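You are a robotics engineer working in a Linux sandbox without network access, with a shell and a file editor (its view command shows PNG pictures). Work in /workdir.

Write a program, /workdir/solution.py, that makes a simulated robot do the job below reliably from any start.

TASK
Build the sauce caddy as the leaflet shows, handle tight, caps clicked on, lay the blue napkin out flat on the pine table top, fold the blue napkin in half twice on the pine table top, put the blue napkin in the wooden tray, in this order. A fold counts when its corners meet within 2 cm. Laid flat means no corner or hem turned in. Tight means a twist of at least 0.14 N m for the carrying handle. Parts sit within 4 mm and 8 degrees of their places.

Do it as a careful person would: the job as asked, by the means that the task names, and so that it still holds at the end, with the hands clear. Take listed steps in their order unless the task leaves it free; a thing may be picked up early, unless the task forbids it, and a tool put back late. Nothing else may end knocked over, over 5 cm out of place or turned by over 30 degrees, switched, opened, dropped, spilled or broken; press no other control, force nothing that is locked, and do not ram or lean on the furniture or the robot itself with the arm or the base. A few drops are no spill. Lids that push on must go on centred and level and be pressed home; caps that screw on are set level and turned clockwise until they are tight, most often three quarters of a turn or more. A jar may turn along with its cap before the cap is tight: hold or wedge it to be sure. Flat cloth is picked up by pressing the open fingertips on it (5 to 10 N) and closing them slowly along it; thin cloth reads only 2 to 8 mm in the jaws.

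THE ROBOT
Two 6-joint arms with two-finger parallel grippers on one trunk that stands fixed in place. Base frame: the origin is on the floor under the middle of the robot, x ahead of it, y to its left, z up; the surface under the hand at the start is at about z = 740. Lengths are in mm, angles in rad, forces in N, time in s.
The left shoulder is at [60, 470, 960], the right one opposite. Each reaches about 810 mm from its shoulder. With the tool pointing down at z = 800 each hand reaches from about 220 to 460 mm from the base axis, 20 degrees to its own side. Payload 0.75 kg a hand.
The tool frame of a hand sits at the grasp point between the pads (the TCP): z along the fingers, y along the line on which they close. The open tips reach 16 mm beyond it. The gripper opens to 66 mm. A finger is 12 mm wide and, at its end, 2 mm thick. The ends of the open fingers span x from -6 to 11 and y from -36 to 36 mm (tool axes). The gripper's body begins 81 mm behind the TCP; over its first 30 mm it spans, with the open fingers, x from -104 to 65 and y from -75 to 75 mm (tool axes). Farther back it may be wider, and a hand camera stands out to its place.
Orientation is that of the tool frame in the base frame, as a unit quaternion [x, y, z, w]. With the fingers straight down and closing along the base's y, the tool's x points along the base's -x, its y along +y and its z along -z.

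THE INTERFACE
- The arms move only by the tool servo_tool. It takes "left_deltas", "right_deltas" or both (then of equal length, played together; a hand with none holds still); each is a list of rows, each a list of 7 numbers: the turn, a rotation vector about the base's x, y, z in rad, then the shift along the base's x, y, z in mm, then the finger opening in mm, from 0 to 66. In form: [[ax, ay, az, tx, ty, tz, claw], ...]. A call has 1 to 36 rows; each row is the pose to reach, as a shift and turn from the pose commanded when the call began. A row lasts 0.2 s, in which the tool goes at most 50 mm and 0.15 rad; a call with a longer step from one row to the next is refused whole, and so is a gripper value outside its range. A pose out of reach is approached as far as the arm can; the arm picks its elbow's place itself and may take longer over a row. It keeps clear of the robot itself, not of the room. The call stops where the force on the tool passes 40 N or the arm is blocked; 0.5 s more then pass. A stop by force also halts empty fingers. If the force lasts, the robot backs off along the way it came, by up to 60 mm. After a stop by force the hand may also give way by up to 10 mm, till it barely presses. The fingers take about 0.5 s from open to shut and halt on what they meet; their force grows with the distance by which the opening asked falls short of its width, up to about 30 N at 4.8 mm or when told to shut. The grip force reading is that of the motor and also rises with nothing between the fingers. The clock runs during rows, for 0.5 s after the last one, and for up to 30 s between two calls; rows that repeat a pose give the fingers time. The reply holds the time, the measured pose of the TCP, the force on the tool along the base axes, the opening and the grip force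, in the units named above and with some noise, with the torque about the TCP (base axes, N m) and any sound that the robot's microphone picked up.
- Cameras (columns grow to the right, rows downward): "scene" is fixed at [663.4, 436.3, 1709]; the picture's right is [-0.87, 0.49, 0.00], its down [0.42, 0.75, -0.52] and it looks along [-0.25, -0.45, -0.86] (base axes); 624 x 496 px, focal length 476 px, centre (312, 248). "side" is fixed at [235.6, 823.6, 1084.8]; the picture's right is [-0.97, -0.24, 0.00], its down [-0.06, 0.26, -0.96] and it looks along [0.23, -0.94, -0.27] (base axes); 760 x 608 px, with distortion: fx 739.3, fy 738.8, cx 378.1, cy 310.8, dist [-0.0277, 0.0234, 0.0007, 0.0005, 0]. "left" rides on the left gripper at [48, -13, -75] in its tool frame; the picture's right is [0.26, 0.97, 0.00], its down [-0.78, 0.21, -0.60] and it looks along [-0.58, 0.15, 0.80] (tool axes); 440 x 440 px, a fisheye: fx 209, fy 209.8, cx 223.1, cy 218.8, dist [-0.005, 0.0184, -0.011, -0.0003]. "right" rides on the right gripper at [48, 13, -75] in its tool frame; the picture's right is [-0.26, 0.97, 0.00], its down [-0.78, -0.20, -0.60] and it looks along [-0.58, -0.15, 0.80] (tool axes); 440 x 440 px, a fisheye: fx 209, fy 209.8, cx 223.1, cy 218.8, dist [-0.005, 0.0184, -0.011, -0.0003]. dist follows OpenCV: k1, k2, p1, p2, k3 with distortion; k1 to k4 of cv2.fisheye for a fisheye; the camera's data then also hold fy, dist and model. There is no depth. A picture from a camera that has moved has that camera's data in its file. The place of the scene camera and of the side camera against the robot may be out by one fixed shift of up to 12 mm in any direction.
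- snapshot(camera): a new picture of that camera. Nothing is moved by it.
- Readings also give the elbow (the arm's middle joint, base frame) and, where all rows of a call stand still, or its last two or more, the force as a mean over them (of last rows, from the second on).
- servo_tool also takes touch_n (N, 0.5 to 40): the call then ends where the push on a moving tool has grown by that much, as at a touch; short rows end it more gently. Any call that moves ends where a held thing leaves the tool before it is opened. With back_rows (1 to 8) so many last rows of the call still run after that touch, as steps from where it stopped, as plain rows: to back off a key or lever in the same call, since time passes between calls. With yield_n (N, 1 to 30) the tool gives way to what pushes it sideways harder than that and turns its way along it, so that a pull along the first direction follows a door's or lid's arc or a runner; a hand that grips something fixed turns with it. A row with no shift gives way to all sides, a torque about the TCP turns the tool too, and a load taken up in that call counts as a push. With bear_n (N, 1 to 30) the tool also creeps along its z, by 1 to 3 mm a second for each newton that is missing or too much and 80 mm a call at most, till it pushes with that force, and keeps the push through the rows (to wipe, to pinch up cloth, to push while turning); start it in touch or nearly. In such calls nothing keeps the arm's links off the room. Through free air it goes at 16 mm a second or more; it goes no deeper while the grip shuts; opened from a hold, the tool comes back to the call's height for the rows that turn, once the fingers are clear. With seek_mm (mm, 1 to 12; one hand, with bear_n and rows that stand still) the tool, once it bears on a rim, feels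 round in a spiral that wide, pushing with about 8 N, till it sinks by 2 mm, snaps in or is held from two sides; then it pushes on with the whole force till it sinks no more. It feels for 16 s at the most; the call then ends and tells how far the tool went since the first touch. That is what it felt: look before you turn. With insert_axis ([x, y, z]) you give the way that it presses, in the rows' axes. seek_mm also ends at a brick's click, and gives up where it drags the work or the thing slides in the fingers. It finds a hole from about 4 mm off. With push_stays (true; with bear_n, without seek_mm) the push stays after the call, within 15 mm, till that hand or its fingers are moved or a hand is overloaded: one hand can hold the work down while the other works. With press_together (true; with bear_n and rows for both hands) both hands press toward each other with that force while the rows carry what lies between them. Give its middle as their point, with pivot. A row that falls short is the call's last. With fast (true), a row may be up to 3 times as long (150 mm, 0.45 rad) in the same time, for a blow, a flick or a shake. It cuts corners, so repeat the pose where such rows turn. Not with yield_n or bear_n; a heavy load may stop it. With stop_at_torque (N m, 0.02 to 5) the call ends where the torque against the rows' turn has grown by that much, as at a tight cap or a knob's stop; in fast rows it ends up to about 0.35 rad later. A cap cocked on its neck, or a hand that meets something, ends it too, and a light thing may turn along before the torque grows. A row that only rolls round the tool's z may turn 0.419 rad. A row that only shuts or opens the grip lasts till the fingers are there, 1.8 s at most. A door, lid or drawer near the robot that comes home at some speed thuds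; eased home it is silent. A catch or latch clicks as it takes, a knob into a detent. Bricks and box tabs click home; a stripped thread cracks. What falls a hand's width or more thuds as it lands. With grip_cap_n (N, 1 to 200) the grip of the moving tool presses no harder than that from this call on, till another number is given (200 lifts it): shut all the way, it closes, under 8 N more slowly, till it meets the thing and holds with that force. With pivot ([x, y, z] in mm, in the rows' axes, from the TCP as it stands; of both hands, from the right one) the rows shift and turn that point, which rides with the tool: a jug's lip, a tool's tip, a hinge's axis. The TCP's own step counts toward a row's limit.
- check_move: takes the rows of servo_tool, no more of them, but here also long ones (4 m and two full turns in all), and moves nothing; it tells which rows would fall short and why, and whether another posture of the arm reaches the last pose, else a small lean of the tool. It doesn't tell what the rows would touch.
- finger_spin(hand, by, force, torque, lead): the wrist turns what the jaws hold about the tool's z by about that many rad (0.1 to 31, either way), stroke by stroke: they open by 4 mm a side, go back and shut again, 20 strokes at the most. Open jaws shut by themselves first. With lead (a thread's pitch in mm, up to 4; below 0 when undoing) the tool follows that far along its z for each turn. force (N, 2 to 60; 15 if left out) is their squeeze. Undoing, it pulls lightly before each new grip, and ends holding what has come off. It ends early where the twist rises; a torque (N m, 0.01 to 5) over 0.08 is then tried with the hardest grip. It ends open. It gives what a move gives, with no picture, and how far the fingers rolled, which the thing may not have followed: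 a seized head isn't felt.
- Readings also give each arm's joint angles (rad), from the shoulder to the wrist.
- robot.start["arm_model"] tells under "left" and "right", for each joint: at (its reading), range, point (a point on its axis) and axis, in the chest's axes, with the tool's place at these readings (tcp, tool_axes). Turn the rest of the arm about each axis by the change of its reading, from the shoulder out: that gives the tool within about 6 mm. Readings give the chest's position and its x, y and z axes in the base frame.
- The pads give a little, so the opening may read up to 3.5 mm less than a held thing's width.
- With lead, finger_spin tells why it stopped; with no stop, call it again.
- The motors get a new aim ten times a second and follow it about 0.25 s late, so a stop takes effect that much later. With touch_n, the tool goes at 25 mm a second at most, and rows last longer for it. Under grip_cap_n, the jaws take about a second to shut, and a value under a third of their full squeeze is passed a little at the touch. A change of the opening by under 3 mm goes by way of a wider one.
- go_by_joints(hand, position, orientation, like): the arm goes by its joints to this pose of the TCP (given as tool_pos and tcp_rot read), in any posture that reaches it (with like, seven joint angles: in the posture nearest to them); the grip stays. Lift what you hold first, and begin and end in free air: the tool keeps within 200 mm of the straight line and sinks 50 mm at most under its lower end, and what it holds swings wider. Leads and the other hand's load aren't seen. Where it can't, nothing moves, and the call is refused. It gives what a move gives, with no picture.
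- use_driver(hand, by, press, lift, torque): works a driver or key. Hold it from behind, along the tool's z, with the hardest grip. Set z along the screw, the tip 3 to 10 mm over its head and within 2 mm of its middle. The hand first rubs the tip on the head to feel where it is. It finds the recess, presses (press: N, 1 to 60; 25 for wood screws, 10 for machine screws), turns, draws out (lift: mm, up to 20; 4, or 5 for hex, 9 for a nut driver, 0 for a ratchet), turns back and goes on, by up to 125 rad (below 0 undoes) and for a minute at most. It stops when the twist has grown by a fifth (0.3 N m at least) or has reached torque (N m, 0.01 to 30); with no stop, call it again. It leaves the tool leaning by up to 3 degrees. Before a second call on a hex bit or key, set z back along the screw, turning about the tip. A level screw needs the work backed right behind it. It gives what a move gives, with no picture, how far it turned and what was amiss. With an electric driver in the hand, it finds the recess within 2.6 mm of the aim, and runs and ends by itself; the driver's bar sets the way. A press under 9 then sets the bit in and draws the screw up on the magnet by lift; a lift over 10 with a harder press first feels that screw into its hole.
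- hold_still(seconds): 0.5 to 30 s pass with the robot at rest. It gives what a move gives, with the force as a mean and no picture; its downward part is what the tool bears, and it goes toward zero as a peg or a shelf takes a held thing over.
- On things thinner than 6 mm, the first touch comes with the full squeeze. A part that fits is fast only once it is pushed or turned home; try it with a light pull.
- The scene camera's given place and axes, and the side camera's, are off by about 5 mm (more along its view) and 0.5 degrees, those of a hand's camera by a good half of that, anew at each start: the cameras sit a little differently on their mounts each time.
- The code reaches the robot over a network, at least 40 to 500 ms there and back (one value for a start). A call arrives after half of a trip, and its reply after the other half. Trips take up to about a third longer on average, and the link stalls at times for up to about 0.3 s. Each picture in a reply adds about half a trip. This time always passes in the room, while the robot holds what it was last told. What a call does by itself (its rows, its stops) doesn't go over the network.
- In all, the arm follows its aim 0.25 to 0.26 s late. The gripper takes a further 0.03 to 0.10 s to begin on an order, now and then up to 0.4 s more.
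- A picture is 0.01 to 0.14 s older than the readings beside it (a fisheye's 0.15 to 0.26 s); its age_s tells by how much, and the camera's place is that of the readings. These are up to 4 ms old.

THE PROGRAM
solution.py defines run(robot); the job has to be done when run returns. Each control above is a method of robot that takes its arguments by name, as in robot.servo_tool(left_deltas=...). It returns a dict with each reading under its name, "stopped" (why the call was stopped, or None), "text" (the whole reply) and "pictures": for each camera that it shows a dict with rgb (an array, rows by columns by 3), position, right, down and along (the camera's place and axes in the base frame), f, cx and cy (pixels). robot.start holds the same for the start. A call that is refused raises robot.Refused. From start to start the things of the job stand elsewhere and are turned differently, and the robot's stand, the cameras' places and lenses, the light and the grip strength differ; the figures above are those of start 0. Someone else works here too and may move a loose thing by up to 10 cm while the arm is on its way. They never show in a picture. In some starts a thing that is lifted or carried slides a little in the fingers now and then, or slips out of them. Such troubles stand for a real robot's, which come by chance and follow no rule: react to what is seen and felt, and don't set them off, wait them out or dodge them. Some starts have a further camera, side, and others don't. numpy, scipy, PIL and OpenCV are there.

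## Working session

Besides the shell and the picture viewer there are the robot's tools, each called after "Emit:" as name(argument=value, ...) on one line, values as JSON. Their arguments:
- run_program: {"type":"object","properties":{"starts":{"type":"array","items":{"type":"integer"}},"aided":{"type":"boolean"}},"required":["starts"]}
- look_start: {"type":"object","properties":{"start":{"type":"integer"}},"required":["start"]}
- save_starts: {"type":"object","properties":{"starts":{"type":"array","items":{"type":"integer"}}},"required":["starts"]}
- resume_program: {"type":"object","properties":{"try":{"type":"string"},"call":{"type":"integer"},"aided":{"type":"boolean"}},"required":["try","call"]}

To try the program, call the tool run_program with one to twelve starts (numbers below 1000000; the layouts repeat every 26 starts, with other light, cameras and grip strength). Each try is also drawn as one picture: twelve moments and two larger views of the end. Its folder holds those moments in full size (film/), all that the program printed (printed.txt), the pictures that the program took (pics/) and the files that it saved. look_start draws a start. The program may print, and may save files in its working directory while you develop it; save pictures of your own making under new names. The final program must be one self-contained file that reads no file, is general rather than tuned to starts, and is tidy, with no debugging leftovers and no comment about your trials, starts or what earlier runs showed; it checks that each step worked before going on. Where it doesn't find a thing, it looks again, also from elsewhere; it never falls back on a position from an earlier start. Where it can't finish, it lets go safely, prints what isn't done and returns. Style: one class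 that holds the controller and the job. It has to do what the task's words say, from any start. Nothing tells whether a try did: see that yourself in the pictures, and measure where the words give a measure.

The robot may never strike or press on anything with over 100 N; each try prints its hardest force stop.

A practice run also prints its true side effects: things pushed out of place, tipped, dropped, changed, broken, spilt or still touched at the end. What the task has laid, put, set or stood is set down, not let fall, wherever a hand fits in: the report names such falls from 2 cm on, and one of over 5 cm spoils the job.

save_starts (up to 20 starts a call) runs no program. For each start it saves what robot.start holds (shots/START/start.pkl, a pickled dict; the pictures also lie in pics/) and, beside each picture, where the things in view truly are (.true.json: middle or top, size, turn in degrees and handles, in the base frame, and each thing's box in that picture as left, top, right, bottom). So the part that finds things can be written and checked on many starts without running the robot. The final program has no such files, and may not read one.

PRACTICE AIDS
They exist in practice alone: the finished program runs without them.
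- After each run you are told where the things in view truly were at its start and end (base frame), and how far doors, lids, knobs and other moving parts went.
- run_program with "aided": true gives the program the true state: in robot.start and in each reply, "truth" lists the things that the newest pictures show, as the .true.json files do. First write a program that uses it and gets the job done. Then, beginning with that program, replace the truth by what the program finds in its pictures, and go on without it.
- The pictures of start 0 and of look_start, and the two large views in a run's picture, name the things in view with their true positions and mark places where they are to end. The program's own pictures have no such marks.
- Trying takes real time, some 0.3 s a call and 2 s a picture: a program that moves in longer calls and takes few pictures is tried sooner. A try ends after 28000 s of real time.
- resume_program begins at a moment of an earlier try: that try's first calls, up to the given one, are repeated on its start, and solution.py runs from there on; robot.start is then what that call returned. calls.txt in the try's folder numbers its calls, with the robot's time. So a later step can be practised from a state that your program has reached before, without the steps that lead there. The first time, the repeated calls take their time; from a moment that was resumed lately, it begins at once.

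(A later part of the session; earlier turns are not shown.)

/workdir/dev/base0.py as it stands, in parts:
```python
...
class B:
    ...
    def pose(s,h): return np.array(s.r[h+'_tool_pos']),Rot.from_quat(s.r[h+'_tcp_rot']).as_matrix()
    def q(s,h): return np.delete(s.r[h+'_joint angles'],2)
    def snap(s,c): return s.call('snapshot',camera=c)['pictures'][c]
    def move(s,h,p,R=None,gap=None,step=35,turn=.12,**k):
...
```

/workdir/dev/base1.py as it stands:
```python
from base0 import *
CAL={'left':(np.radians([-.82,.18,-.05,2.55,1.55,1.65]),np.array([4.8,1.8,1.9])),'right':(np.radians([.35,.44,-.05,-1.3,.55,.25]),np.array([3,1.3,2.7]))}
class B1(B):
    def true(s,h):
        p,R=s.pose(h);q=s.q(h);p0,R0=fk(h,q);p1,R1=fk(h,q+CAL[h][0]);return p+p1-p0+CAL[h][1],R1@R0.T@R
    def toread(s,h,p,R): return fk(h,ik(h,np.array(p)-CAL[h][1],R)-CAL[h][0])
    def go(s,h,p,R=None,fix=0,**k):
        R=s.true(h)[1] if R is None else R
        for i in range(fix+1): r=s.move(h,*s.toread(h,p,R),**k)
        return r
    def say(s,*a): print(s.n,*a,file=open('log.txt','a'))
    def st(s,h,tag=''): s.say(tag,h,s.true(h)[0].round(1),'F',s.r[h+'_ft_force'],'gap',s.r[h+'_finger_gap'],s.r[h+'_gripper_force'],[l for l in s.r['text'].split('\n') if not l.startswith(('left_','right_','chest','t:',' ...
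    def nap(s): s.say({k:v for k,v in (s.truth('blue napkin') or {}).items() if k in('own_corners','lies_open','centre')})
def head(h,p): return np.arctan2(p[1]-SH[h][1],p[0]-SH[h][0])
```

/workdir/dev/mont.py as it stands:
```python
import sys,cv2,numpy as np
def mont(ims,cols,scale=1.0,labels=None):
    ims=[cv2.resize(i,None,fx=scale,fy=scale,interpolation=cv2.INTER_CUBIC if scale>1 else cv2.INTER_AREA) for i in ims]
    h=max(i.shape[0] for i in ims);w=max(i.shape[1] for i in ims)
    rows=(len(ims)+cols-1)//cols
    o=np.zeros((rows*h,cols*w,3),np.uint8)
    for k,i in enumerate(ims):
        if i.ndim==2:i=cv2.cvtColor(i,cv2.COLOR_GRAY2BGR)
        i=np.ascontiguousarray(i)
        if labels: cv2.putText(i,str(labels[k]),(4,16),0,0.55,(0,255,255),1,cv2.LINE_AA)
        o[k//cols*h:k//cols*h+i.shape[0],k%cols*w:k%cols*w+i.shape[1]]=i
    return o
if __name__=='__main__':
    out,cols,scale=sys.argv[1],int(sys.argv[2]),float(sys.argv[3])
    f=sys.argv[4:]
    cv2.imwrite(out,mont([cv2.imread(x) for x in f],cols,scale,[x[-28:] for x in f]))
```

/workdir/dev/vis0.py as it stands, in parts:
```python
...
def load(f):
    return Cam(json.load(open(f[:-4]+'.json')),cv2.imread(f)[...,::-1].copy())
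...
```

View /workdir/v/a.png

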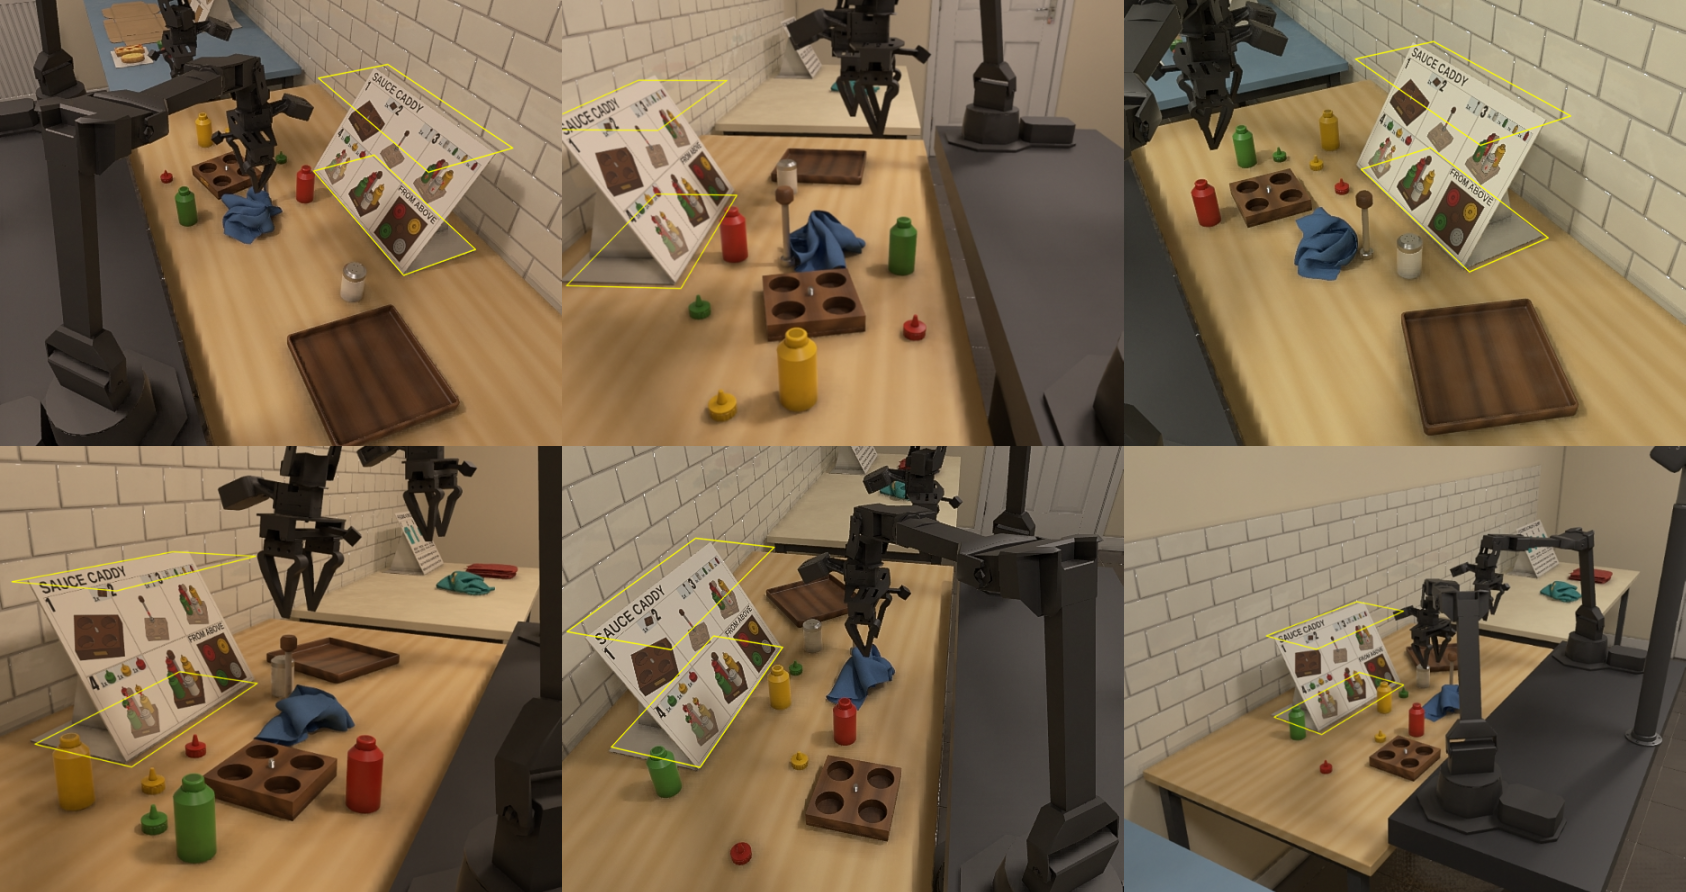

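```bash
mkdir -p /workdir/src && cd /workdir/src && cat > 10_geometry.py <<'EOF'
"""Builds the sauce caddy, then spreads the napkin, folds it twice and lays it in the tray.

Lengths are in mm and angles in rad. A pose is a position and a rotation matrix in the base
frame. The arms and cameras are calibrated against the things on the table at the start, and
every thing is looked at again just before and after it is handled.
"""
from itertools import product
from types import SimpleNamespace as Record

import cv2
import numpy as np
from scipy.spatial.transform import Rotation

UP = np.array([0., 0., 1.])
TABLE = 740.

# The robot.
HANDS = ('left', 'right')
SIDE = {'left': 1, 'right': -1}
OTHER = {'left': 'right', 'right': 'left'}
SHOULDER = {hand: np.array([60., 470. * SIDE[hand], 960.]) for hand in HANDS}
UPPER_ARM, CRANK, FOREARM, HAND_LENGTH = 305.94, 0.1974, 300., 199.7
JOINT_LOW = np.array([-2.9, -1.7, 0.52, -2.9, 0.15, -2.95])
JOINT_HIGH = np.array([2.9, 1.2, 2.95, 2.9, 2.1, 2.95])
OPEN = 66.

# The things. Round ones are given by their outline, as (radius, height) from the foot up.
PROFILE = {
    'bottle': [(20.5, 0), (22.5, 2), (22.5, 72), (12, 83), (12, 93.5), (10.5, 95)],
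    'cap': [(16, 0), (16, 12), (5, 15), (2.3, 32)],
    'salt': [(20.5, 0), (22.5, 2), (22.5, 69), (17, 74.5), (8, 76)],
    'handle': [(12, 0), (12, 12), (6, 13), (6, 114), (10, 114), (15, 120), (15, 136), (10, 142)],
}
BOX = {'caddy': (68., 68., 28.), 'tray': (110., 110., 22.), 'table': (350., 700., 0.)}
WELL_OFFSET, WELL_RADIUS, WELL_FLOOR = 36., 23.4, 6.
LEAFLET_HALF, LEAFLET_LEAN, LEAFLET_HEIGHT, LEAFLET_DEPTH = 210., 152., 265., 193.
SAUCES = ('green', 'yellow', 'red')
# The leaflet's plan, seen from above with the caddy's brass plate toward -y.
WELL_OF = {'red': (-1, 1), 'yellow': (1, 1), 'green': (-1, -1), 'white': (1, -1)}


# ---------------------------------------------------------------- geometry

def rot_x(angle):
    c, s = np.cos(angle), np.sin(angle)
    return np.array([[1., 0, 0], [0, c, -s], [0, s, c]])


def rot_y(angle):
    c, s = np.cos(angle), np.sin(angle)
    return np.array([[c, 0, s], [0, 1., 0], [-s, 0, c]])


def rot_z(angle):
    c, s = np.cos(angle), np.sin(angle)
    return np.array([[c, -s, 0], [s, c, 0], [0, 0, 1.]])


def turn(vector):
    return cv2.Rodrigues(np.array(vector, float))[0]


def turn_vector(rot):
    return Rotation.from_matrix(rot).as_rotvec()


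def norm(v):
    return np.linalg.norm(v, axis=-1)


def unit(v):
    return v / (norm(v)[..., None] + 1e-9)


def bearing(v):
    return np.arctan2(v[1], v[0])


def wrap(angle, period=2 * np.pi):
    return (angle + period / 2) % period - period / 2


def at_height(point, z):
    return np.array([point[0], point[1], z], float)


def compose(a, b):
    return a[0] + a[1] @ b[0], a[1] @ b[1]


def invert(pose):
    return -pose[0] @ pose[1], pose[1].T


def ring(radius, z, count):
    angle = np.arange(count) * 2 * np.pi / count
    return np.c_[radius * np.cos(angle), radius * np.sin(angle), np.full(count, float(z))]


def grid(centre, half_x, half_y, step):
    x, y = np.meshgrid(np.arange(-half_x, half_x + .1, step), np.arange(-half_y, half_y + .1, step))
    return np.c_[x.ravel(), y.ravel(), np.zeros(x.size)] + centre


def pointing(heading, tilt=0., spin=0.):
    """A tool that points down, tilted toward the heading, then spun about its own z."""
    return rot_z(heading) @ rot_y(np.pi - tilt) @ rot_z(spin)


def arm_frames(hand, q):
    """Elbow, wrist and tool rotation at the joint angles q."""
    sign = -SIDE[hand]
    upper = rot_z(sign * q[0]) @ rot_y(q[1] + CRANK)
    fore = upper @ rot_y(q[2] - CRANK)
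    elbow = SHOULDER[hand] + upper[:, 2] * UPPER_ARM
    rot = fore @ rot_z(sign * q[3]) @ rot_y(q[4]) @ rot_z(sign * q[5])
    return elbow, elbow + fore[:, 2] * FOREARM, rot


def forward(hand, q):
    _, wrist, rot = arm_frames(hand, q)
    return wrist + rot[:, 2] * HAND_LENGTH, rot


def inverse(hand, pos, rot):
    """Joint angles for a pose; beyond reach, those of the stretched arm."""
    sign = -SIDE[hand]
    wrist = pos - rot[:, 2] * HAND_LENGTH - SHOULDER[hand]
    span = norm(wrist)
    heading, pitch = bearing(wrist), np.arccos(wrist[2] / span)
    excess = UPPER_ARM ** 2 - FOREARM ** 2
    upper = pitch - np.arccos(min(1., (span ** 2 + excess) / (2 * UPPER_ARM * span)))
    fore = pitch + np.arccos(np.clip((span ** 2 - excess) / (2 * FOREARM * span), -1, 1))
    m = (rot_z(heading) @ rot_y(fore)).T @ rot
    return np.array([sign * heading, upper - CRANK, fore - upper + CRANK,
                     sign * np.arctan2(m[1, 2], m[0, 2]), np.arccos(np.clip(m[2, 2], -1, 1)),
                     sign * np.arctan2(m[2, 1], -m[2, 0])])


def within_limits(q):
    return bool(np.all(q > JOINT_LOW) and np.all(q < JOINT_HIGH))


def between(a, b, count):
    """Evenly spaced poses after a, up to b."""
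    swing = turn_vector(b[1] @ a[1].T)
    return [(a[0] + (b[0] - a[0]) * t, turn(swing * t) @ a[1])
            for t in np.arange(1, count + 1) / count]


EOF
cat > 20_vision.py <<'EOF'
# ---------------------------------------------------------------- pictures

def lens(view, x, y):
    k = view.dist
    r2 = np.minimum(x * x + y * y, 1)
    gain = 1 + r2 * (k[0] + r2 * (k[1] + r2 * k[4]))
    return np.stack([x * gain + 2 * k[2] * x * y + k[3] * (r2 + 2 * x * x),
                     y * gain + 2 * k[3] * x * y + k[2] * (r2 + 2 * y * y)], -1)


def fisheye_gain(view, angle):
    return np.polyval(np.r_[view.dist[3::-1], 1], np.minimum(angle * angle, 1.7))


def project(view, points):
    local = (np.asarray(points, float) - view.pos) @ view.rot
    if view.fisheye:
        radius = np.hypot(local[..., 0], local[..., 1]) + 1e-9
        angle = np.arctan2(radius, local[..., 2])
        plane = local[..., :2] * (angle * fisheye_gain(view, angle) / radius)[..., None]
    else:
        depth = np.maximum(local[..., 2], 1)
        plane = lens(view, local[..., 0] / depth, local[..., 1] / depth)
    return plane * view.focal + view.centre


def rays(view, pixels):
    plane = (np.asarray(pixels, float) - view.centre) / view.focal
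    if view.fisheye:
        angle = radius = norm(plane)[..., None] + 1e-9
        for _ in range(5):
            angle = radius / fisheye_gain(view, angle)
        local = np.concatenate([plane * np.sin(angle) / radius, np.cos(angle)], -1)
    else:
        ideal = plane
        for _ in range(5):
            ideal = ideal + plane - lens(view, ideal[..., 0], ideal[..., 1])
        local = unit(np.concatenate([ideal, np.ones_like(ideal[..., :1])], -1))
    return local @ view.rot.T


def sample(image, pixels):
    """The image's values at these pixels, scaled to 0..1; 0 outside it."""
    flat = np.clip(pixels, -9, 9999).astype(np.float32).reshape(-1, 2)
    padded = np.zeros(((len(flat) // 256 + 1) * 256, 2), np.float32)
    padded[:len(flat)] = flat
    values = cv2.remap(image, padded.reshape(-1, 256, 2), None, cv2.INTER_LINEAR)
    values = values.reshape(-1, *image.shape[2:])[:len(flat)]
    return values.reshape(np.shape(pixels)[:-1] + image.shape[2:]) / np.float32(255)


def ramp(x, zero, one):
    return np.clip((x - zero) / (one - zero), 0, 1)


def smoothed(rgb):
    return cv2.GaussianBlur(rgb.astype(np.float32), (0, 0), .7) + 4


def pine_colour(rgb):
    """The table's colour, which serves as a camera's white balance."""
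    image = smoothed(rgb)
    warm, cool = np.log(image[..., 0] / image[..., 1]), np.log(image[..., 2] / image[..., 1])
    wood = (warm > .05) & (warm < .55) & (cool < -.3) & (cool > -.85) & (image[..., 1] > 70)
    return np.median(image[wood], 0) if wood.sum() > 500 else np.array([190., 148., 92.])


def colour_maps(rgb, pine):
    """How much each pixel looks like each material, 0..255."""
    red, green, blue = cv2.split(np.log(smoothed(rgb) / pine.astype(np.float32)))
    a, b = red - green, blue - green
    maps = dict(
        red=ramp(a, .42, .6),
        green=ramp(a, -.3, -.5) * ramp(b, .35, .15),
        yellow=ramp(b, -.3, -.55) * ramp(a, -.2, -.1) * ramp(a, .35, .25),
        blue=ramp(b - a, .8, 1.05) * ramp(b, .4, .55) * ramp(a, -.3, -.45),
        brown=(ramp(a + .35 * b, .04, .09) * ramp(a, -.1, -.04) * ramp(a, .6, .48)
               * ramp(green, -.15, -.35)),
        white=ramp(b, .14, .26) * ramp(b - a, 1, .8) * ramp(green, -1, -.75) * ramp(a, .05, -.03),
        dark=ramp(red, -.85, -1.15) * ramp(a, .04, -.02) * ramp(a, -.5, -.4) * ramp(b - a, 1, .85),
        pine=ramp(abs(a), .14, .08) * ramp(abs(b + .03), .28, .18) * ramp(green, -.9, -.7))
    return {name: (value * 255).astype(np.uint8) for name, value in maps.items()}


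def blank_out(view, points, margin):
    """Marks the hull of these points as hidden in the view."""
    hull = cv2.convexHull(np.clip(project(view, points), -2000, 2000).astype(np.int32))
    cv2.fillConvexPoly(view.free, hull, 0)
    cv2.polylines(view.free, [hull], True, 0, 2 * margin)


def finger_pieces(gap):
    """Convex clouds of points, in the tool frame, that cover the two fingers."""
    sections = np.array([(16, 6, 2), (-30, 22, 24), (-43, 29, 28), (-72, 27, 28)], float)
    for side, (a, b) in product((-1, 1), zip(sections, sections[1:])):
        yield np.array([(x * wide, side * (gap / 2 + y * thick), z)
                        for z, wide, thick in np.linspace(a, b, 4)
                        for x, y in product((-1, 0, 1), (0, .5, 1))])


# ---------------------------------------------------------------- finding things

def template(kind):
    """Points that lie within and just outside a thing's outline; x faces the camera if round."""
    if kind == 'leaflet':
        slope = np.array([LEAFLET_LEAN, 0, LEAFLET_HEIGHT])
        across = np.linspace(15 - LEAFLET_HALF, LEAFLET_HALF - 15, 9)
        inside = [slope * .05 + (0, y, 0) for y in across]
        inside += [slope * t + (0, y, 0) for t in (.15, .3, .45, .6) for y in across[[0, -1]]]
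        outside = [(-14, y, 0) for y in across]
        outside += [(x, y * (LEAFLET_HALF + 18), z) for x, z in ((4, 0), (8, 12), (14, 24))
                    for y in (-1, 1)]
        return np.array(inside), np.array(outside, float)
    if kind in BOX:
        half_x, half_y, top = BOX[kind]
        edge = np.array([rot_z(k * np.pi / 2) @ (1, t, 0)
                         for k in range(4) for t in np.linspace(-.9, .9, 5)])
        margin = {'caddy': 9, 'tray': 12, 'table': 18}[kind]
        inside = edge * (half_x - margin, half_y - margin, 0) + UP * top * .7
        outside = edge * (half_x + 2 * margin, half_y + 2 * margin, 0) + UP * top / 2
        return np.vstack([(25, 0, top / 2), inside]), outside
    if kind == 'handle':
        return np.vstack([UP * 128, ring(9, 123, 6), ring(9, 134, 6)]), np.vstack(
            [ring(23, 128, 4)[1::2], ring(23, 116, 8)[[1, 7]], ring(23, 140, 8)[3:6]])
    radius, top = {'bottle': (22.5, 80), 'cap': (16, 14), 'salt': (22.5, 72)}[kind]
    inside = [UP * top / 2] + [ring(radius - 6, top * t, 6) for t in (.2, .5, .85)]
    outside = [ring(radius + 8, top * t, 4)[1::2] for t in (.3, .8)]
    outside += [ring(radius + 8, -2, 8)[[7, 0, 1]], ring(radius + 8, top + 10, 8)[3:6]]
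    return np.vstack(inside), np.vstack(outside)


def contrast(view, thing, places, yaw):
    """How well the thing stands out at each place, and how far the view can tell."""
    inside, outside = template(thing.kind)
    points = np.vstack([inside, outside])
    if thing.kind in PROFILE:
        toward = unit((view.pos - places) * (1, 1, 0))
        axes = np.stack([toward, np.cross(UP, toward), np.broadcast_to(UP, toward.shape)], 1)
    else:
        axes = rot_z(yaw).T
    pixels = project(view, places[:, None] + points @ axes)
    seen = sample(view.free, pixels)
    if thing.kind != 'table':
        seen *= 1 - sample(view.maps['dark'], pixels)
    like = sample(view.maps[thing.colour], pixels)
    if thing.kind == 'leaflet':
        like = (like + 1 - sample(view.maps['pine'], pixels)) / 2
    parts = slice(len(inside)), slice(len(inside), None)
    inner, outer = [(like * seen)[:, part].sum(1) / (seen[:, part].sum(1) + .5) for part in parts]
    share = np.minimum(*[seen[:, part].mean(1) for part in parts])
    return inner - 1.3 * outer, ramp(share, .1 if thing.kind == 'table' else .4, .9)


def search(views, thing, places, yaws=(0.,)):
    """The place and yaw at which the views together show the thing best, with a score."""
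    if thing.kind not in ('table', 'leaflet'):
        core = places + template(thing.kind)[0][0]
        votes = sum(sample(view.maps[thing.colour], project(view, core)) for view in views)
        places = places[votes >= .35 * votes.max()]
    best = (-np.inf, None, None)
    for yaw in yaws:
        scores, weights = np.array([contrast(view, thing, places, yaw)
                                    for view in views]).transpose(1, 0, 2)
        total = (scores * weights).sum(0) / (weights.sum(0) + .1 * len(views))
        if total.max() > best[0]:
            best = (float(total.max()), places[total.argmax()].copy(), yaw)
    return best


# ---------------------------------------------------------------- measuring things

def round_outline(profile, eye):
    """Points, tangents and outward normals along a round thing's outline, seen from eye."""
    knots = np.array([(0, profile[0][1]), *profile, (0, profile[-1][1])], float)
    steps = np.diff(knots, axis=0)
    lengths = norm(steps)
    out, up = steps[:, 1] / lengths, -steps[:, 0] / lengths
    distance = np.hypot(eye[0], eye[1]) + 1e-6
    angles = (np.arange(40) + .5) * np.pi / 20
    facing = (out[:, None] * (distance * np.cos(angles) - knots[:-1, :1])
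              + (up * (eye[2] - knots[:-1, 1]))[:, None])
    rows = []
    for i in range(1, len(knots) - 1):
        if steps[i - 1, 0] * steps[i, 1] > steps[i - 1, 1] * steps[i, 0]:
            rows += [(*knots[i], angle, 0, 0, 1, out[i - 1] + out[i], up[i - 1] + up[i])
                     for angle in angles[facing[i - 1] * facing[i] < 0]
                     ][::max(1, int(18 / knots[i, 0]))]
        if abs(out[i]) > 1e-6:
            cosine = (knots[i, 0] - up[i] * (eye[2] - knots[i, 1]) / out[i]) / distance
            count = int(lengths[i] / 3) if abs(cosine) < 1 else 0
            rows += [(*(knots[i] + steps[i] * (j + .5) / count), side * np.arccos(cosine),
                      *steps[i] / lengths[i], 0, out[i], up[i])
                     for j in range(count) for side in (-1, 1)]
    radius, z, angle, along_r, along_z, around, out_r, out_z = np.array(rows).T
    c, s = np.cos(angle + bearing(eye)), np.sin(angle + bearing(eye))
    points = np.c_[radius * c, radius * s, z]
    tangents = np.c_[along_r * c - around * s, along_r * s + around * c, along_z]
    normals = unit(np.cross(tangents, points - eye))
    normals *= np.sign((normals * np.c_[out_r * c, out_r * s, out_z]).sum(1))[:, None]
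    beside = points + normals * .8
    sight = beside[:, None] + unit(beside - eye)[:, None] * (
        np.linspace(-1.1, 1.1, 111)[:, None] * knots[-1, 1])
    body = np.interp(sight[..., 2], knots[:, 1] + 1e-6 * np.arange(len(knots)), knots[:, 0])
    clear = (norm(sight[..., :2]) >= body).all(1)
    return points[clear], tangents[clear], normals[clear]


def box_outline(size, eye):
    parts = []
    for k in range(4):
        normal, tangent, _ = rot_z(k * np.pi / 2).T
        reach, half = size[k % 2], size[1 - k % 2]
        along = np.linspace(-.92, .92, int(20 + half / 8))[:, None] * half
        points = normal * reach + along * tangent + UP * (0 if eye @ normal > reach else size[2])
        parts.append([points, np.tile(tangent, along.shape), np.tile(normal, along.shape)])
    return np.concatenate(parts, 1)


def outlines(thing, eye):
    """The thing's edges as (points, tangents, normals, material within), in its own frame."""
    if thing.kind in PROFILE:
        edge = np.array(round_outline(PROFILE[thing.kind], eye))
        if thing.kind == 'handle':
            knob = edge[0, :, 2] > 113
            return [(*edge[:, knob], 'brown'), (*edge[:, ~knob], None)]
        return [(*edge, None if thing.kind == 'salt' else thing.colour)]
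    edge = box_outline(BOX[thing.kind], eye)
    if thing.kind == 'table':
        edge = edge[:, edge[2, :, 0] < .5]
    found = [(*edge, thing.colour)]
    if thing.kind == 'caddy':
        spokes = ring(1, 0, 32)
        found += [(spokes * WELL_RADIUS + (x * WELL_OFFSET, y * WELL_OFFSET, BOX['caddy'][2]),
                   np.cross(UP, spokes), spokes, 'well') for x, y in WELL_OF.values()]
    return found


def trace(view, thing, edge, reach):
    """Finds an expected edge within reach pixels; returns its sighting."""
    local, tangents, normals, material = edge
    points = local @ thing.rot.T + thing.pos
    pixels = project(view, points)
    across = unit((project(view, points + tangents @ thing.rot.T * .2) - pixels)[:, ::-1] * (1, -1))
    outward = project(view, points + normals @ thing.rot.T * .2) - pixels
    across *= np.sign((outward * across).sum(1))[:, None]
    offsets = np.arange(-reach - 2.5, reach + 2.6, .5)
    lines = pixels[:, None] + across[:, None] * offsets[:, None]
    colours, free = sample(view.smooth, lines), sample(view.free, lines)
    light = colours.mean(2)
    slope = norm(colours[:, 6:-4] - colours[:, 4:-6])
    score = slope / (light[:, 5:-5] + .08)
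    if material == 'finger':
        score *= (light[:, 10:] > 1.3 * light[:, :-10]) * sample(view.maps['dark'], lines)[:, :-10]
        free[:] = 1
    elif material == 'well':
        wood = sample(view.maps['brown'], lines)
        score *= (light[:, 7:-3] > light[:, 3:-7]) * wood[:, 10:] * wood[:, :-10]
    elif material:
        like = sample(view.maps[material], lines)
        score = np.sqrt(score) * .4 * np.clip(like[:, :-10] - like[:, 10:], 0, 1)
    offsets = offsets[5:-5]
    peak = np.zeros_like(slope, bool)
    peak[:, 2:-2] = (slope[:, 2:-2] >= slope[:, 1:-3]) & (slope[:, 2:-2] >= slope[:, 3:-1])
    score = score * peak * np.exp(-.5 * (offsets / reach) ** 2)
    row, best = np.arange(len(local)), score.argmax(1).clip(2, len(offsets) - 3)
    before, middle, after = slope[row, best - 2], slope[row, best], slope[row, best + 2]
    shift = offsets[best] + np.clip(
        .5 * (before - after) / np.minimum(before - 2 * middle + after, -1e-6), -.5, .5)
    good = ((score[row, best] > .04) & (free[row, best + 1] > .99) & (free[row, best + 9] > .99)
            & (free[:, free.shape[1] // 2] > .99) & ((points - view.pos) @ view.rot[:, 2] > 10))
    return Record(view=view, thing=thing, points=local[good], across=across[good],
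                  pixels=(pixels + across * shift[:, None])[good],
                  expected=int((free[:, free.shape[1] // 2] > .99).sum()))


def unknown(sigma):
    """Values to be estimated, each expected within its sigma of zero."""
    return Record(value=np.zeros(len(sigma)), sigma=np.array(sigma, float))


def displaced(pose, twist):
    return compose(pose, (twist[3:], turn(twist[:3])))


def loosen(thing, sigma, frame=None):
    """Lets a fit turn and shift the thing about a frame (its own by default)."""
    frame = frame or (thing.pos, thing.rot)
    within = compose(invert(frame), (thing.pos, thing.rot))
    change = unknown(np.maximum(sigma, 1e-5))
    thing.unknowns = [change]
    thing.pose = lambda: compose(displaced(frame, change.value), within)
    return change


def sensitivity(frame, columns, size):
    """Updates a view's or a thing's pose; returns how it turns and shifts with the unknowns."""
    frame.pos, frame.rot = frame.pose()
    result = np.zeros((6, size))
    for block in frame.unknowns:
        for i, column in enumerate(columns.get(id(block), ())):
            block.value[i] += 1e-5
            pos, rot = frame.pose()
            block.value[i] -= 1e-5
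            spin = rot @ frame.rot.T
            result[:, column] = np.r_[spin[2, 1], spin[0, 2], spin[1, 0], pos - frame.pos] / 1e-5
    return result


def misfit(sighting, shift=0.):
    points = sighting.points @ sighting.thing.rot.T + sighting.thing.pos + shift
    return ((project(sighting.view, points) - sighting.pixels) * sighting.across).sum(1)


def adjust(sightings, blocks, noise, rounds=4):
    """Robust least squares: fits the blocks of unknowns to the sightings."""
    sigma = np.concatenate([block.sigma for block in blocks])
    ends = np.cumsum([len(block.sigma) for block in blocks])
    columns = {id(b): np.arange(end - len(b.sigma), end) for b, end in zip(blocks, ends)}
    frames = {id(frame): frame for s in sightings for frame in (s.view, s.thing)}
    for tolerance in np.geomspace(2 * noise, .7 * noise, rounds):
        moves = {key: sensitivity(frame, columns, len(sigma)) for key, frame in frames.items()}
        normal = np.diag(sigma ** -2.)
        gradient = np.concatenate([block.value for block in blocks]) / sigma ** 2
        for s in sightings:
            error = misfit(s)
            pull = np.stack([misfit(s, step) - error for step in np.eye(3) * .01], 1) / .01
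            points = s.points @ s.thing.rot.T + s.thing.pos
            rows = np.c_[np.cross(points - s.thing.pos, pull), pull,
                         -np.cross(points - s.view.pos, pull), -pull]
            weighted = rows.T / (1 + (error / tolerance) ** 2) ** 2 / noise ** 2
            chain = np.vstack([moves[id(s.thing)], moves[id(s.view)]])
            normal += chain.T @ (weighted @ rows) @ chain
            gradient += chain.T @ (weighted @ error)
        step = np.linalg.solve(normal, gradient)
        for block in blocks:
            block.value -= step[columns[id(block)]]
    for frame in frames.values():
        frame.pos, frame.rot = frame.pose()


EOF
cat /workdir/runs/004_start0/pics/$(ls /workdir/runs/004_start0/pics | grep left.json | head -1)
```

```text
{"position": [280.8, 115.1, 1088.2], "right": [-0.2554, 0.9667, 0.0132], "down": [0.7831, 0.1989, 0.5893], "along": [0.567, 0.1608, -0.8078], "f": 209.0, "cx": 223.1, "cy": 218.8, "fy": 209.8, "dist": [-0.005, 0.0184, -0.011, -0.0003], "model": "fisheye", "age_s": 0.24}
```

```bash
cd /workdir/src && cat > 50_motion.py <<'EOF'
class Job:
    """Controls the robot and does the job. A step that can't be done raises RuntimeError."""

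    def __init__(self, robot):
        self.robot = robot
        self.reading = dict(robot.start)
        self.things = {}
        self.cameras = {}
        self.arms = {}
        for name, picture in robot.start['pictures'].items():
            camera = self.cameras[name] = Record(pine=None, mount=self.camera_pose(picture))
            if name in HANDS:
                camera.mount = compose(invert(self.read_pose(name)), camera.mount)
                camera.error = unknown([.006] * 3 + [3, 3, 6])
                self.arms[name] = Record(
                    error=unknown([.025, .02, .02, .06, .04, .05, 5, 5, 5]), gap=OPEN, load=None,
                    play=np.radians([.08, .5, .4, .15, .25, .1]), slack=np.zeros(6))
            else:
                camera.error = unknown([.009] * 3 + [8, 8, 12])

    # ------------------------------------------------------------ moving

    def call(self, control, **arguments):
        reply = getattr(self.robot, control)(**arguments)
        self.reading.update(reply)
        return reply

    def read_pose(self, hand):
        return (np.array(self.reading[hand + '_tool_pos'], float),
                Rotation.from_quat(self.reading[hand + '_tcp_rot']).as_matrix())

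    def gap(self, hand):
        return self.reading[hand + '_finger_gap']

    def joints(self, hand):
        return inverse(hand, *self.read_pose(hand))

    def joints_for(self, hand, pose):
        error = self.arms[hand].error.value
        return inverse(hand, pose[0] - error[6:], pose[1]) - error[:6]

    def tool(self, hand, joints=None):
        """Where the tool truly is, now or at these joint readings."""
        error = self.arms[hand].error.value
        pos, rot = forward(hand, (self.joints(hand) if joints is None else joints) + error[:6])
        return pos + error[6:], rot

    def send(self, steps, **options):
        """Plays (shift, turn) steps, counted from the present command, in calls of legal size."""
        still = (np.zeros(3), np.eye(3))
        rows = {hand: [still] for hand in steps}
        for row in zip(*steps.values()):
            count = 1 + int(max(max(norm(pos - done[-1][0]) / 49.5,
                                    norm(turn_vector(rot @ done[-1][1].T)) / .148)
                                for (pos, rot), done in zip(row, rows.values())))
            for step, done in zip(row, rows.values()):
                done += between(done[-1], step, count)
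        for first in range(0, max(map(len, rows.values())) - 1, 36):
            reply = self.call('servo_tool', **options, **{
                hand + '_deltas': [np.r_[turn_vector(rot @ done[first][1].T), pos - done[first][0],
                                         self.arms[hand].gap].tolist()
                                   for pos, rot in done[first + 1:first + 37]]
                for hand, done in rows.items()})
            if reply['stopped']:
                break
        return reply

    def stay(self, hands, rows, **options):
        return self.send({hand: [(np.zeros(3), np.eye(3))] * rows for hand in hands}, **options)

    def grip(self, hand, gap, **options):
        self.arms[hand].gap = gap
        return self.stay([hand], 4, **options)

    def follow(self, tracks, speed=1., rest=0, **options):
        """Moves along tracks of joint angles, leading each joint by the lag its friction causes."""
        poses = [[forward(hand, q) for q in track] for hand, track in tracks.items()]
        lengths = np.max([[max(norm(b[0] - a[0]) / 36, norm(turn_vector(b[1] @ a[1].T)) / .11)
                           for a, b in zip(way, way[1:])] for way in poses], 0)
        marks = np.r_[0, np.cumsum(lengths + 1e-6)]
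        time = np.linspace(0, 1, int(marks[-1] / speed) + 3)[1:]
        eased = marks[-1] * (time - .1 * np.sin(2 * np.pi * time) - .025 * np.sin(4 * np.pi * time))
        steps, before = {}, {}
        for hand, track in tracks.items():
            arm, start = self.arms[hand], self.read_pose(hand)
            before[hand], last, steps[hand] = arm.slack, track[0], []
            for q in np.transpose([np.interp(eased, marks, joint) for joint in np.transpose(track)]):
                arm.slack = np.clip(arm.slack + (q - last) / .0015, -1, 1)
                pos, rot = forward(hand, q + (arm.slack - before[hand]) * arm.play)
                steps[hand].append((pos - start[0], rot @ start[1].T))
                last = q
            steps[hand] += steps[hand][-1:] * rest
        reply = self.send(steps, **options)
        if not (reply['stopped'] or options) and marks[-1] < 5:
            for hand, track in tracks.items():
                arm = self.arms[hand]
                reversal = (arm.slack - before[hand]) * (abs(track[-1] - track[0]) > .02)
                short = np.clip(track[-1] - self.joints(hand), -.012, .012)
                arm.play = np.clip(arm.play + .07 * reversal * short, 0, .022)
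        return reply

    def line(self, hand, poses, start=None):
        """The track that leads straight from pose to pose."""
        track = [self.joints(hand) if start is None else start]
        for a, b in zip([self.tool(hand, track[0]), *poses], poses):
            track += [self.joints_for(hand, pose) for pose in between(a, b, 12)]
        return track

    def swing(self, hand, pose):
        """The track on which all joints turn evenly to a pose."""
        return list(np.linspace(self.joints(hand), self.joints_for(hand, pose), 25))

    def move(self, hand, *poses, **options):
        return self.follow({hand: self.line(hand, poses)}, **options)

    def settle(self, hand, pose, tolerance=1.5, tries=4):
        """Moves to a pose, and on until the soft arm has really got there."""
        for _ in range(tries):
            pos, rot = self.tool(hand)
            if (norm((pose[0] - pos) * (1, 1, .6)) < tolerance
                    and norm(turn_vector(pose[1] @ rot.T)) < .015 * tolerance):
                return True
            if self.move(hand, pose, speed=.5, rest=1)['stopped']:
                break
        return False

    def rest_pose(self, hand):
        return np.array([290., 600. * SIDE[hand], 1060.]), pointing(.3 * SIDE[hand])

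EOF
cat > 60_seeing.py <<'EOF'
    # ------------------------------------------------------------ seeing

    @staticmethod
    def camera_pose(picture):
        left, _, right = np.linalg.svd(np.transpose([picture[k] for k in ('right', 'down', 'along')]))
        return np.array(picture['position'], float), left @ right

    def look(self, name):
        """Takes a picture; the view's pose follows the calibration."""
        picture = self.call('snapshot', camera=name)['pictures'][name]
        camera, rgb = self.cameras[name], np.asarray(picture['rgb'])
        if camera.pine is None:
            camera.pine = pine_colour(rgb)
        view = Record(
            name=name, fisheye=picture.get('model') == 'fisheye',
            focal=np.array([picture['f'], picture.get('fy', picture['f'])]),
            centre=np.array([picture['cx'], picture['cy']]),
            dist=np.array(picture.get('dist', [0] * 5), float),
            smooth=cv2.GaussianBlur(rgb, (0, 0), .7), maps=colour_maps(rgb, camera.pine),
            free=np.full(rgb.shape[:2], 255, np.uint8))
        if name in HANDS:
            joints = inverse(name, *compose(self.camera_pose(picture), invert(camera.mount)))
            flex = unknown([.001] * 3 + [.3] * 3)
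            view.unknowns = [camera.error, self.arms[name].error, flex]
            view.hand = Record(unknowns=view.unknowns[1:], gap=self.gap(name),
                               pose=lambda: displaced(self.tool(name, joints), flex.value))
            view.pose = lambda: displaced(compose(view.hand.pose(), camera.mount), camera.error.value)
        else:
            view.unknowns = [camera.error]
            view.pose = lambda: displaced(camera.mount, camera.error.value)
        self.refresh(view)
        return view

    @staticmethod
    def refresh(view):
        """Brings a view's pose up to date and masks the hand's own fingers in it."""
        view.pos, view.rot = view.pose()
        if view.name in HANDS:
            pos, rot = view.hand.pos, view.hand.rot = view.hand.pose()
            view.free[:] = 0
            cv2.circle(view.free, view.centre.astype(int).tolist(), int(1.06 * view.focal[0]), 255, -1)
            rail = grid(UP * -72, 20, 75, 10)
            for piece in [rail, *finger_pieces(view.hand.gap)]:
                blank_out(view, piece @ rot.T + pos, 3)

    def add_thing(self, name, kind, colour):
        self.things[name] = Record(name=name, kind=kind, colour=colour, pos=None, rot=np.eye(3),
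                                   unknowns=[], fitted=False)

    def scan(self, views, thing, near=None, radius=0.):
        """Searches for a standing thing, near a place or all over the table; gives score and pose."""
        coarse = {'table': 30, 'leaflet': 16, 'tray': 12, 'caddy': 10}.get(thing.kind, 6)
        yaws = {'leaflet': np.arange(-.35, .36, .07), 'tray': np.arange(8) * np.pi / 16,
                'caddy': np.arange(8) * np.pi / 16}.get(thing.kind, [0.])
        if near is not None:
            places = grid(at_height(near, TABLE), radius, radius, coarse)
        elif thing.kind == 'table':
            places = grid((570, 0, TABLE), 150, 390, coarse)
        elif thing.kind == 'leaflet':
            places = grid(self.things['table'].pos + (80, 0, 0), 112, 496, coarse)
        else:
            places = grid(self.things['table'].pos, *BOX['table'][:2], coarse)
        if thing.kind not in ('table', 'leaflet') and self.things['leaflet'].pos is not None:
            local = (places - self.things['leaflet'].pos) @ self.things['leaflet'].rot
            places = places[(local[:, 0] < 0) | (abs(local[:, 1]) > LEAFLET_HALF)]
        _, pos, yaw = search(views, thing, places, yaws)
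        score, pos, yaw = search(views, thing, grid(pos, coarse, coarse, coarse / 4),
                                 yaw + np.linspace(-.09, .09, 7) if len(yaws) > 1 else yaws)
        return score, (pos, rot_z(yaw))

    def find_all(self, views):
        for thing in self.things.values():
            score, pose = self.scan(views, thing)
            thing.score = score
            if score > .35 or thing.kind == 'table':
                thing.pos, thing.rot = pose

    def calibrate(self, views, sightings, noise):
        """Fits the arms, the cameras and the things' places to what has been seen."""
        blocks = {id(block): block for view in views for block in view.unknowns}
        places = [loosen(thing, [0, 0, {'caddy': .2, 'tray': .2}.get(thing.kind, 0), 30, 30, 0])
                  for thing in self.things.values() if thing.pos is not None]
        adjust(sightings, [*blocks.values(), *places], noise)
        for view in views:
            self.refresh(view)

    def spot(self, views, radius):
        """Rough sightings of the things' middles, for as long as the cameras are far off."""
        sightings = []
        for view, thing in product(views, self.things.values()):
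            if thing.pos is not None and thing.kind not in ('table', 'leaflet'):
                score, (pos, _) = self.scan([view], thing, thing.pos, radius)
                middle = UP * template(thing.kind)[0][0, 2]
                if score > .5:
                    sightings.append(Record(view=view, thing=thing, points=np.array([middle] * 2),
                                            pixels=project(view, pos + middle), across=np.eye(2)))
        return sightings

    @staticmethod
    def edges(view, thing, reach):
        eye = (view.pos - thing.pos) @ thing.rot
        return [trace(view, thing, edge, reach) for edge in outlines(thing, eye) if len(edge[0])]

    @staticmethod
    def finger_edges(view, reach):
        sightings = []
        for side, outward, tip, root in FINGER_EDGES:
            points = np.linspace(tip, root, 24) + (0, side * view.hand.gap / 2, 0)
            tangents = np.tile(unit(points[1] - points[0]), (len(points), 1))
            normals = np.tile((0., outward, 0.), (len(points), 1))
            sightings.append(trace(view, view.hand, (points, tangents, normals, 'finger'), reach))
        return sightings

    def survey(self):
        """Looks the table over, finds the things and calibrates both arms against them."""
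        self.add_thing('table', 'table', 'pine')
        self.add_thing('leaflet', 'leaflet', 'white')
        self.add_thing('salt', 'salt', 'white')
        for kind in ('tray', 'caddy', 'handle'):
            self.add_thing(kind, kind, 'brown')
        for kind, colour in product(('bottle', 'cap'), SAUCES):
            self.add_thing(f'{colour} {kind}', kind, colour)
        self.follow({hand: self.swing(hand, self.rest_pose(hand)) for hand in HANDS})
        fixed = [self.look(name) for name in self.cameras if name not in HANDS]
        views = list(fixed)
        for index in range(len(SURVEY)):
            tracks = {}
            for hand, lead in zip(HANDS, (0, len(SURVEY) // 2)):
                x, y, z, heading, tilt, lean = SURVEY[(index + lead) % len(SURVEY)]
                side = SIDE[hand]
                tracks[hand] = self.swing(hand, (
                    np.array([x, y * side, z]), pointing(heading * side, tilt) @ rot_x(lean * side)))
                self.arms[hand].gap = OPEN if index % 3 != 1 else 40.
            self.follow(tracks, rest=2)
            views += [self.look(hand) for hand in HANDS]
        self.work_out(fixed, views)

    def work_out(self, fixed, views):
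        for evidence, radius, noise in ((fixed, 96, 6.), (views, 36, 3.)):
            self.find_all(evidence)
            self.calibrate(views, self.spot(views, radius), noise)

EOF
cat > 99_run.py <<'EOF'

def run(robot):
    Job(robot).run()
EOF
python3 - <<'EOF'
s=open('/workdir/src/10_geometry.py').read()
s=s.replace("""OPEN = 66.
""","""OPEN = 66.
# Straight edges of the shut fingers: (finger, outward along y, tip, root), in the tool frame.
FINGER_EDGES = [(-1, 1, (-7, 0, 12), (-24, 0, -35)), (-1, -1, (7, -4, 12), (16, -16, -15)),
                (1, -1, (-7, 0, 12), (-24, 0, -35)), (1, 1, (7, 4, 12), (16, 16, -15))]
# Where the left hand looks from at first (x, y, z, heading, tilt, lean); the right mirrors it.
SURVEY = [(290, 520, 1040, -.5, -.1, 0), (450, 600, 990, -1.5, .15, 0),
          (520, 420, 980, -2.3, 0, 0), (360, 380, 960, -.6, -.1, .45),
          (280, 220, 1060, -.2, -.3, 0), (310, 50, 1000, -.2, .1, 0),
          (420, 110, 970, 1.1, -.1, 0), (360, 290, 960, -.5, -.1, -.45)]
""")
open('/workdir/src/10_geometry.py','w').write(s)
EOF
cd /workdir && cat > dev/build.py <<'EOF'
"""build.py final | build.py dev 'python statements using job'"""
import sys,glob
src=''.join(open(f).read() for f in sorted(glob.glob('/workdir/src/*.py')))
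open('/workdir/dev/sol.py','w').write(src)
if len(sys.argv)>1:
    if sys.argv[1]=='dev':
        body=sys.argv[2] if len(sys.argv)>2 else 'job.run()'
        if body.endswith('.py'): body=open(body).read()
        src+='\n\nBODY='+repr(body)+'\n'+open('/workdir/dev/wrap.py').read()
    open('/workdir/solution.py','w').write(src)
compile(src,'x','exec')
EOF
cat > dev/wrap.py <<'EOF'
import pickle, traceback, time as _time
cv2.setNumThreads(1)
class Recorder:
    def __init__(s,rb):
        s.rb=rb;s.start=rb.start;s.Refused=rb.Refused;s.f=open('rec.pkl','wb');s.n=0;s.put('start',{},rb.start)
    def put(s,name,k,r):
        r=dict(r);r['pictures']={c:{**p,'rgb':cv2.imencode('.png',p['rgb'])[1]} for c,p in r.get('pictures',{}).items()}
        pickle.dump((name,k,r),s.f);s.f.flush()
    def __getattr__(s,name):
        def f(**k):
            r=getattr(s.rb,name)(**k);s.n+=1;s.put(name,k,r);return r
        return f
exec(open('/workdir/dev/hooks.py').read())
def run(robot):
    job=DevJob(Recorder(robot));t0=_time.time()
    try: exec(BODY,{**globals(),'job':job})
    except Exception:
        job.say(traceback.format_exc());print(traceback.format_exc()[-400:])
    job.say('END real',round(_time.time()-t0),'cpu',round(_time.process_time()))
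EOF
cat > dev/hooks.py <<'EOF'
np.set_printoptions(precision=2,suppress=True,linewidth=200)
TNAME={'caddy':'sauce caddy','salt':'salt shaker','handle':'carrying handle','tray':'wooden tray','table':'pine table top','leaflet':'leaflet',**{f'{c} bottle':f'{c} squeeze bottle' for c in SAUCES},**{f'{c} cap':f'{c} nozzle cap' for c in SAUCES}}
class DevJob(Job):
    logfile='log.txt'
    def __init__(s,robot):
        s.T={t['name']:t for t in robot.start.get('truth',[])};s.views=[]
        super().__init__(robot)
    def say(s,*a):
        with open(s.logfile,'a') as f: print('%d t%.0f'%(s.robot.n,s.reading['t']),*a,file=f)
    def call(s,control,**k):
        r=super().call(control,**k)
        s.T.update({t['name']:t for t in r.get('truth',[])})
        x=[l for l in r['text'].split('\n') if l and not l.startswith(('left_','right_','chest','t:','left joints','right joints'))]
        if control!='snapshot' and (x or r['stopped']): s.say('  <',control,{a:b for a,b in k.items() if 'deltas' not in a and a!='insert_axis'},'STOP' if r['stopped'] else '',x)
        return r
    def truth(s,name): return s.T.get(TNAME.get(name,name))
EOF
cat > dev/replay.py <<'EOF'
import pickle,sys,os,glob,time
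os.environ.setdefault('OMP_NUM_THREADS','1');os.environ.setdefault('OPENBLAS_NUM_THREADS','1')
from sol import *
import sol
from mont import mont
cv2.setNumThreads(1)
exec(open('/workdir/dev/hooks.py').read())
def records(run):
    f=open(f'{run}/rec.pkl','rb');L=[]
    while True:
        try:L.append(pickle.load(f))
        except Exception:return L
def dec(r): return {**r,'pictures':{c:{**p,'rgb':cv2.imdecode(p['rgb'],1)} for c,p in r['pictures'].items()}}
class End(BaseException):pass
class Replay:
    class Refused(Exception):pass
    def __init__(s,run,stop=None): s.L=records(run);s.start=dec(s.L[0][2]);s.n=0;s.stop=stop
    def __getattr__(s,name):
        def f(**k):
            s.n+=1
            if s.n>=len(s.L) or s.L[s.n][0]!=name or (s.stop and s.n>s.stop): raise End(s.n,name)
            return dec(s.L[s.n][2])
        return f
def rundir(s,n=None): return sorted(glob.glob(f'/workdir/runs/{"%03d"%n if n else "*"}_start{s}'))[-1]
def mk(run,stop=None,log='/dev/null'):
    j=DevJob(Replay(run,stop));j.logfile=log;return j
COL=dict(red=(0,0,255),green=(0,255,0),yellow=(0,255,255),blue=(255,0,0),brown=(0,70,140),white=(255,255,255),dark=(120,0,120),pine=(90,110,110))
def paint(v): return np.clip(sum(v.maps[k][...,None]/255*np.array(c) for k,c in COL.items()),0,255).astype(np.uint8)
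def dots(im,uv,sc,col,r=7):
    for u in np.reshape(uv,(-1,2)):
        if np.abs(u).max()<2000:cv2.circle(im,tuple((((u+.5)*sc-.5)*8).astype(int).tolist()),r,col,-1,cv2.LINE_AA,3)
def show(v,things=(),sc=1,sight=(),mask=True):
    im=cv2.resize(v.smooth[...,::-1],None,fx=sc,fy=sc,interpolation=cv2.INTER_CUBIC)
    if mask:cv2.drawContours(im,cv2.findContours(cv2.resize(v.free,None,fx=sc,fy=sc,interpolation=0),cv2.RETR_LIST,1)[0],-1,(160,0,160),1)
    for t in things:
        if t.pos is None:continue
        P=template('leaflet')[0] if t.kind=='leaflet' else np.vstack([e[0] for e in outlines(t,(v.pos-t.pos)@t.rot)])
        dots(im,project(v,P@t.rot.T+t.pos),sc,(255,255,0))
    for s in sight:
        if s.view is v:dots(im,s.pixels,sc,(0,0,255))
    return im
EOF
python3 dev/build.py dev 'job.work_out=lambda *a:0; job.survey()'; df -h /workdir | tail -1; du -sh runs
```

```text
/dev/vda        252G  1.8G   80G   3% /
157M	runs
```

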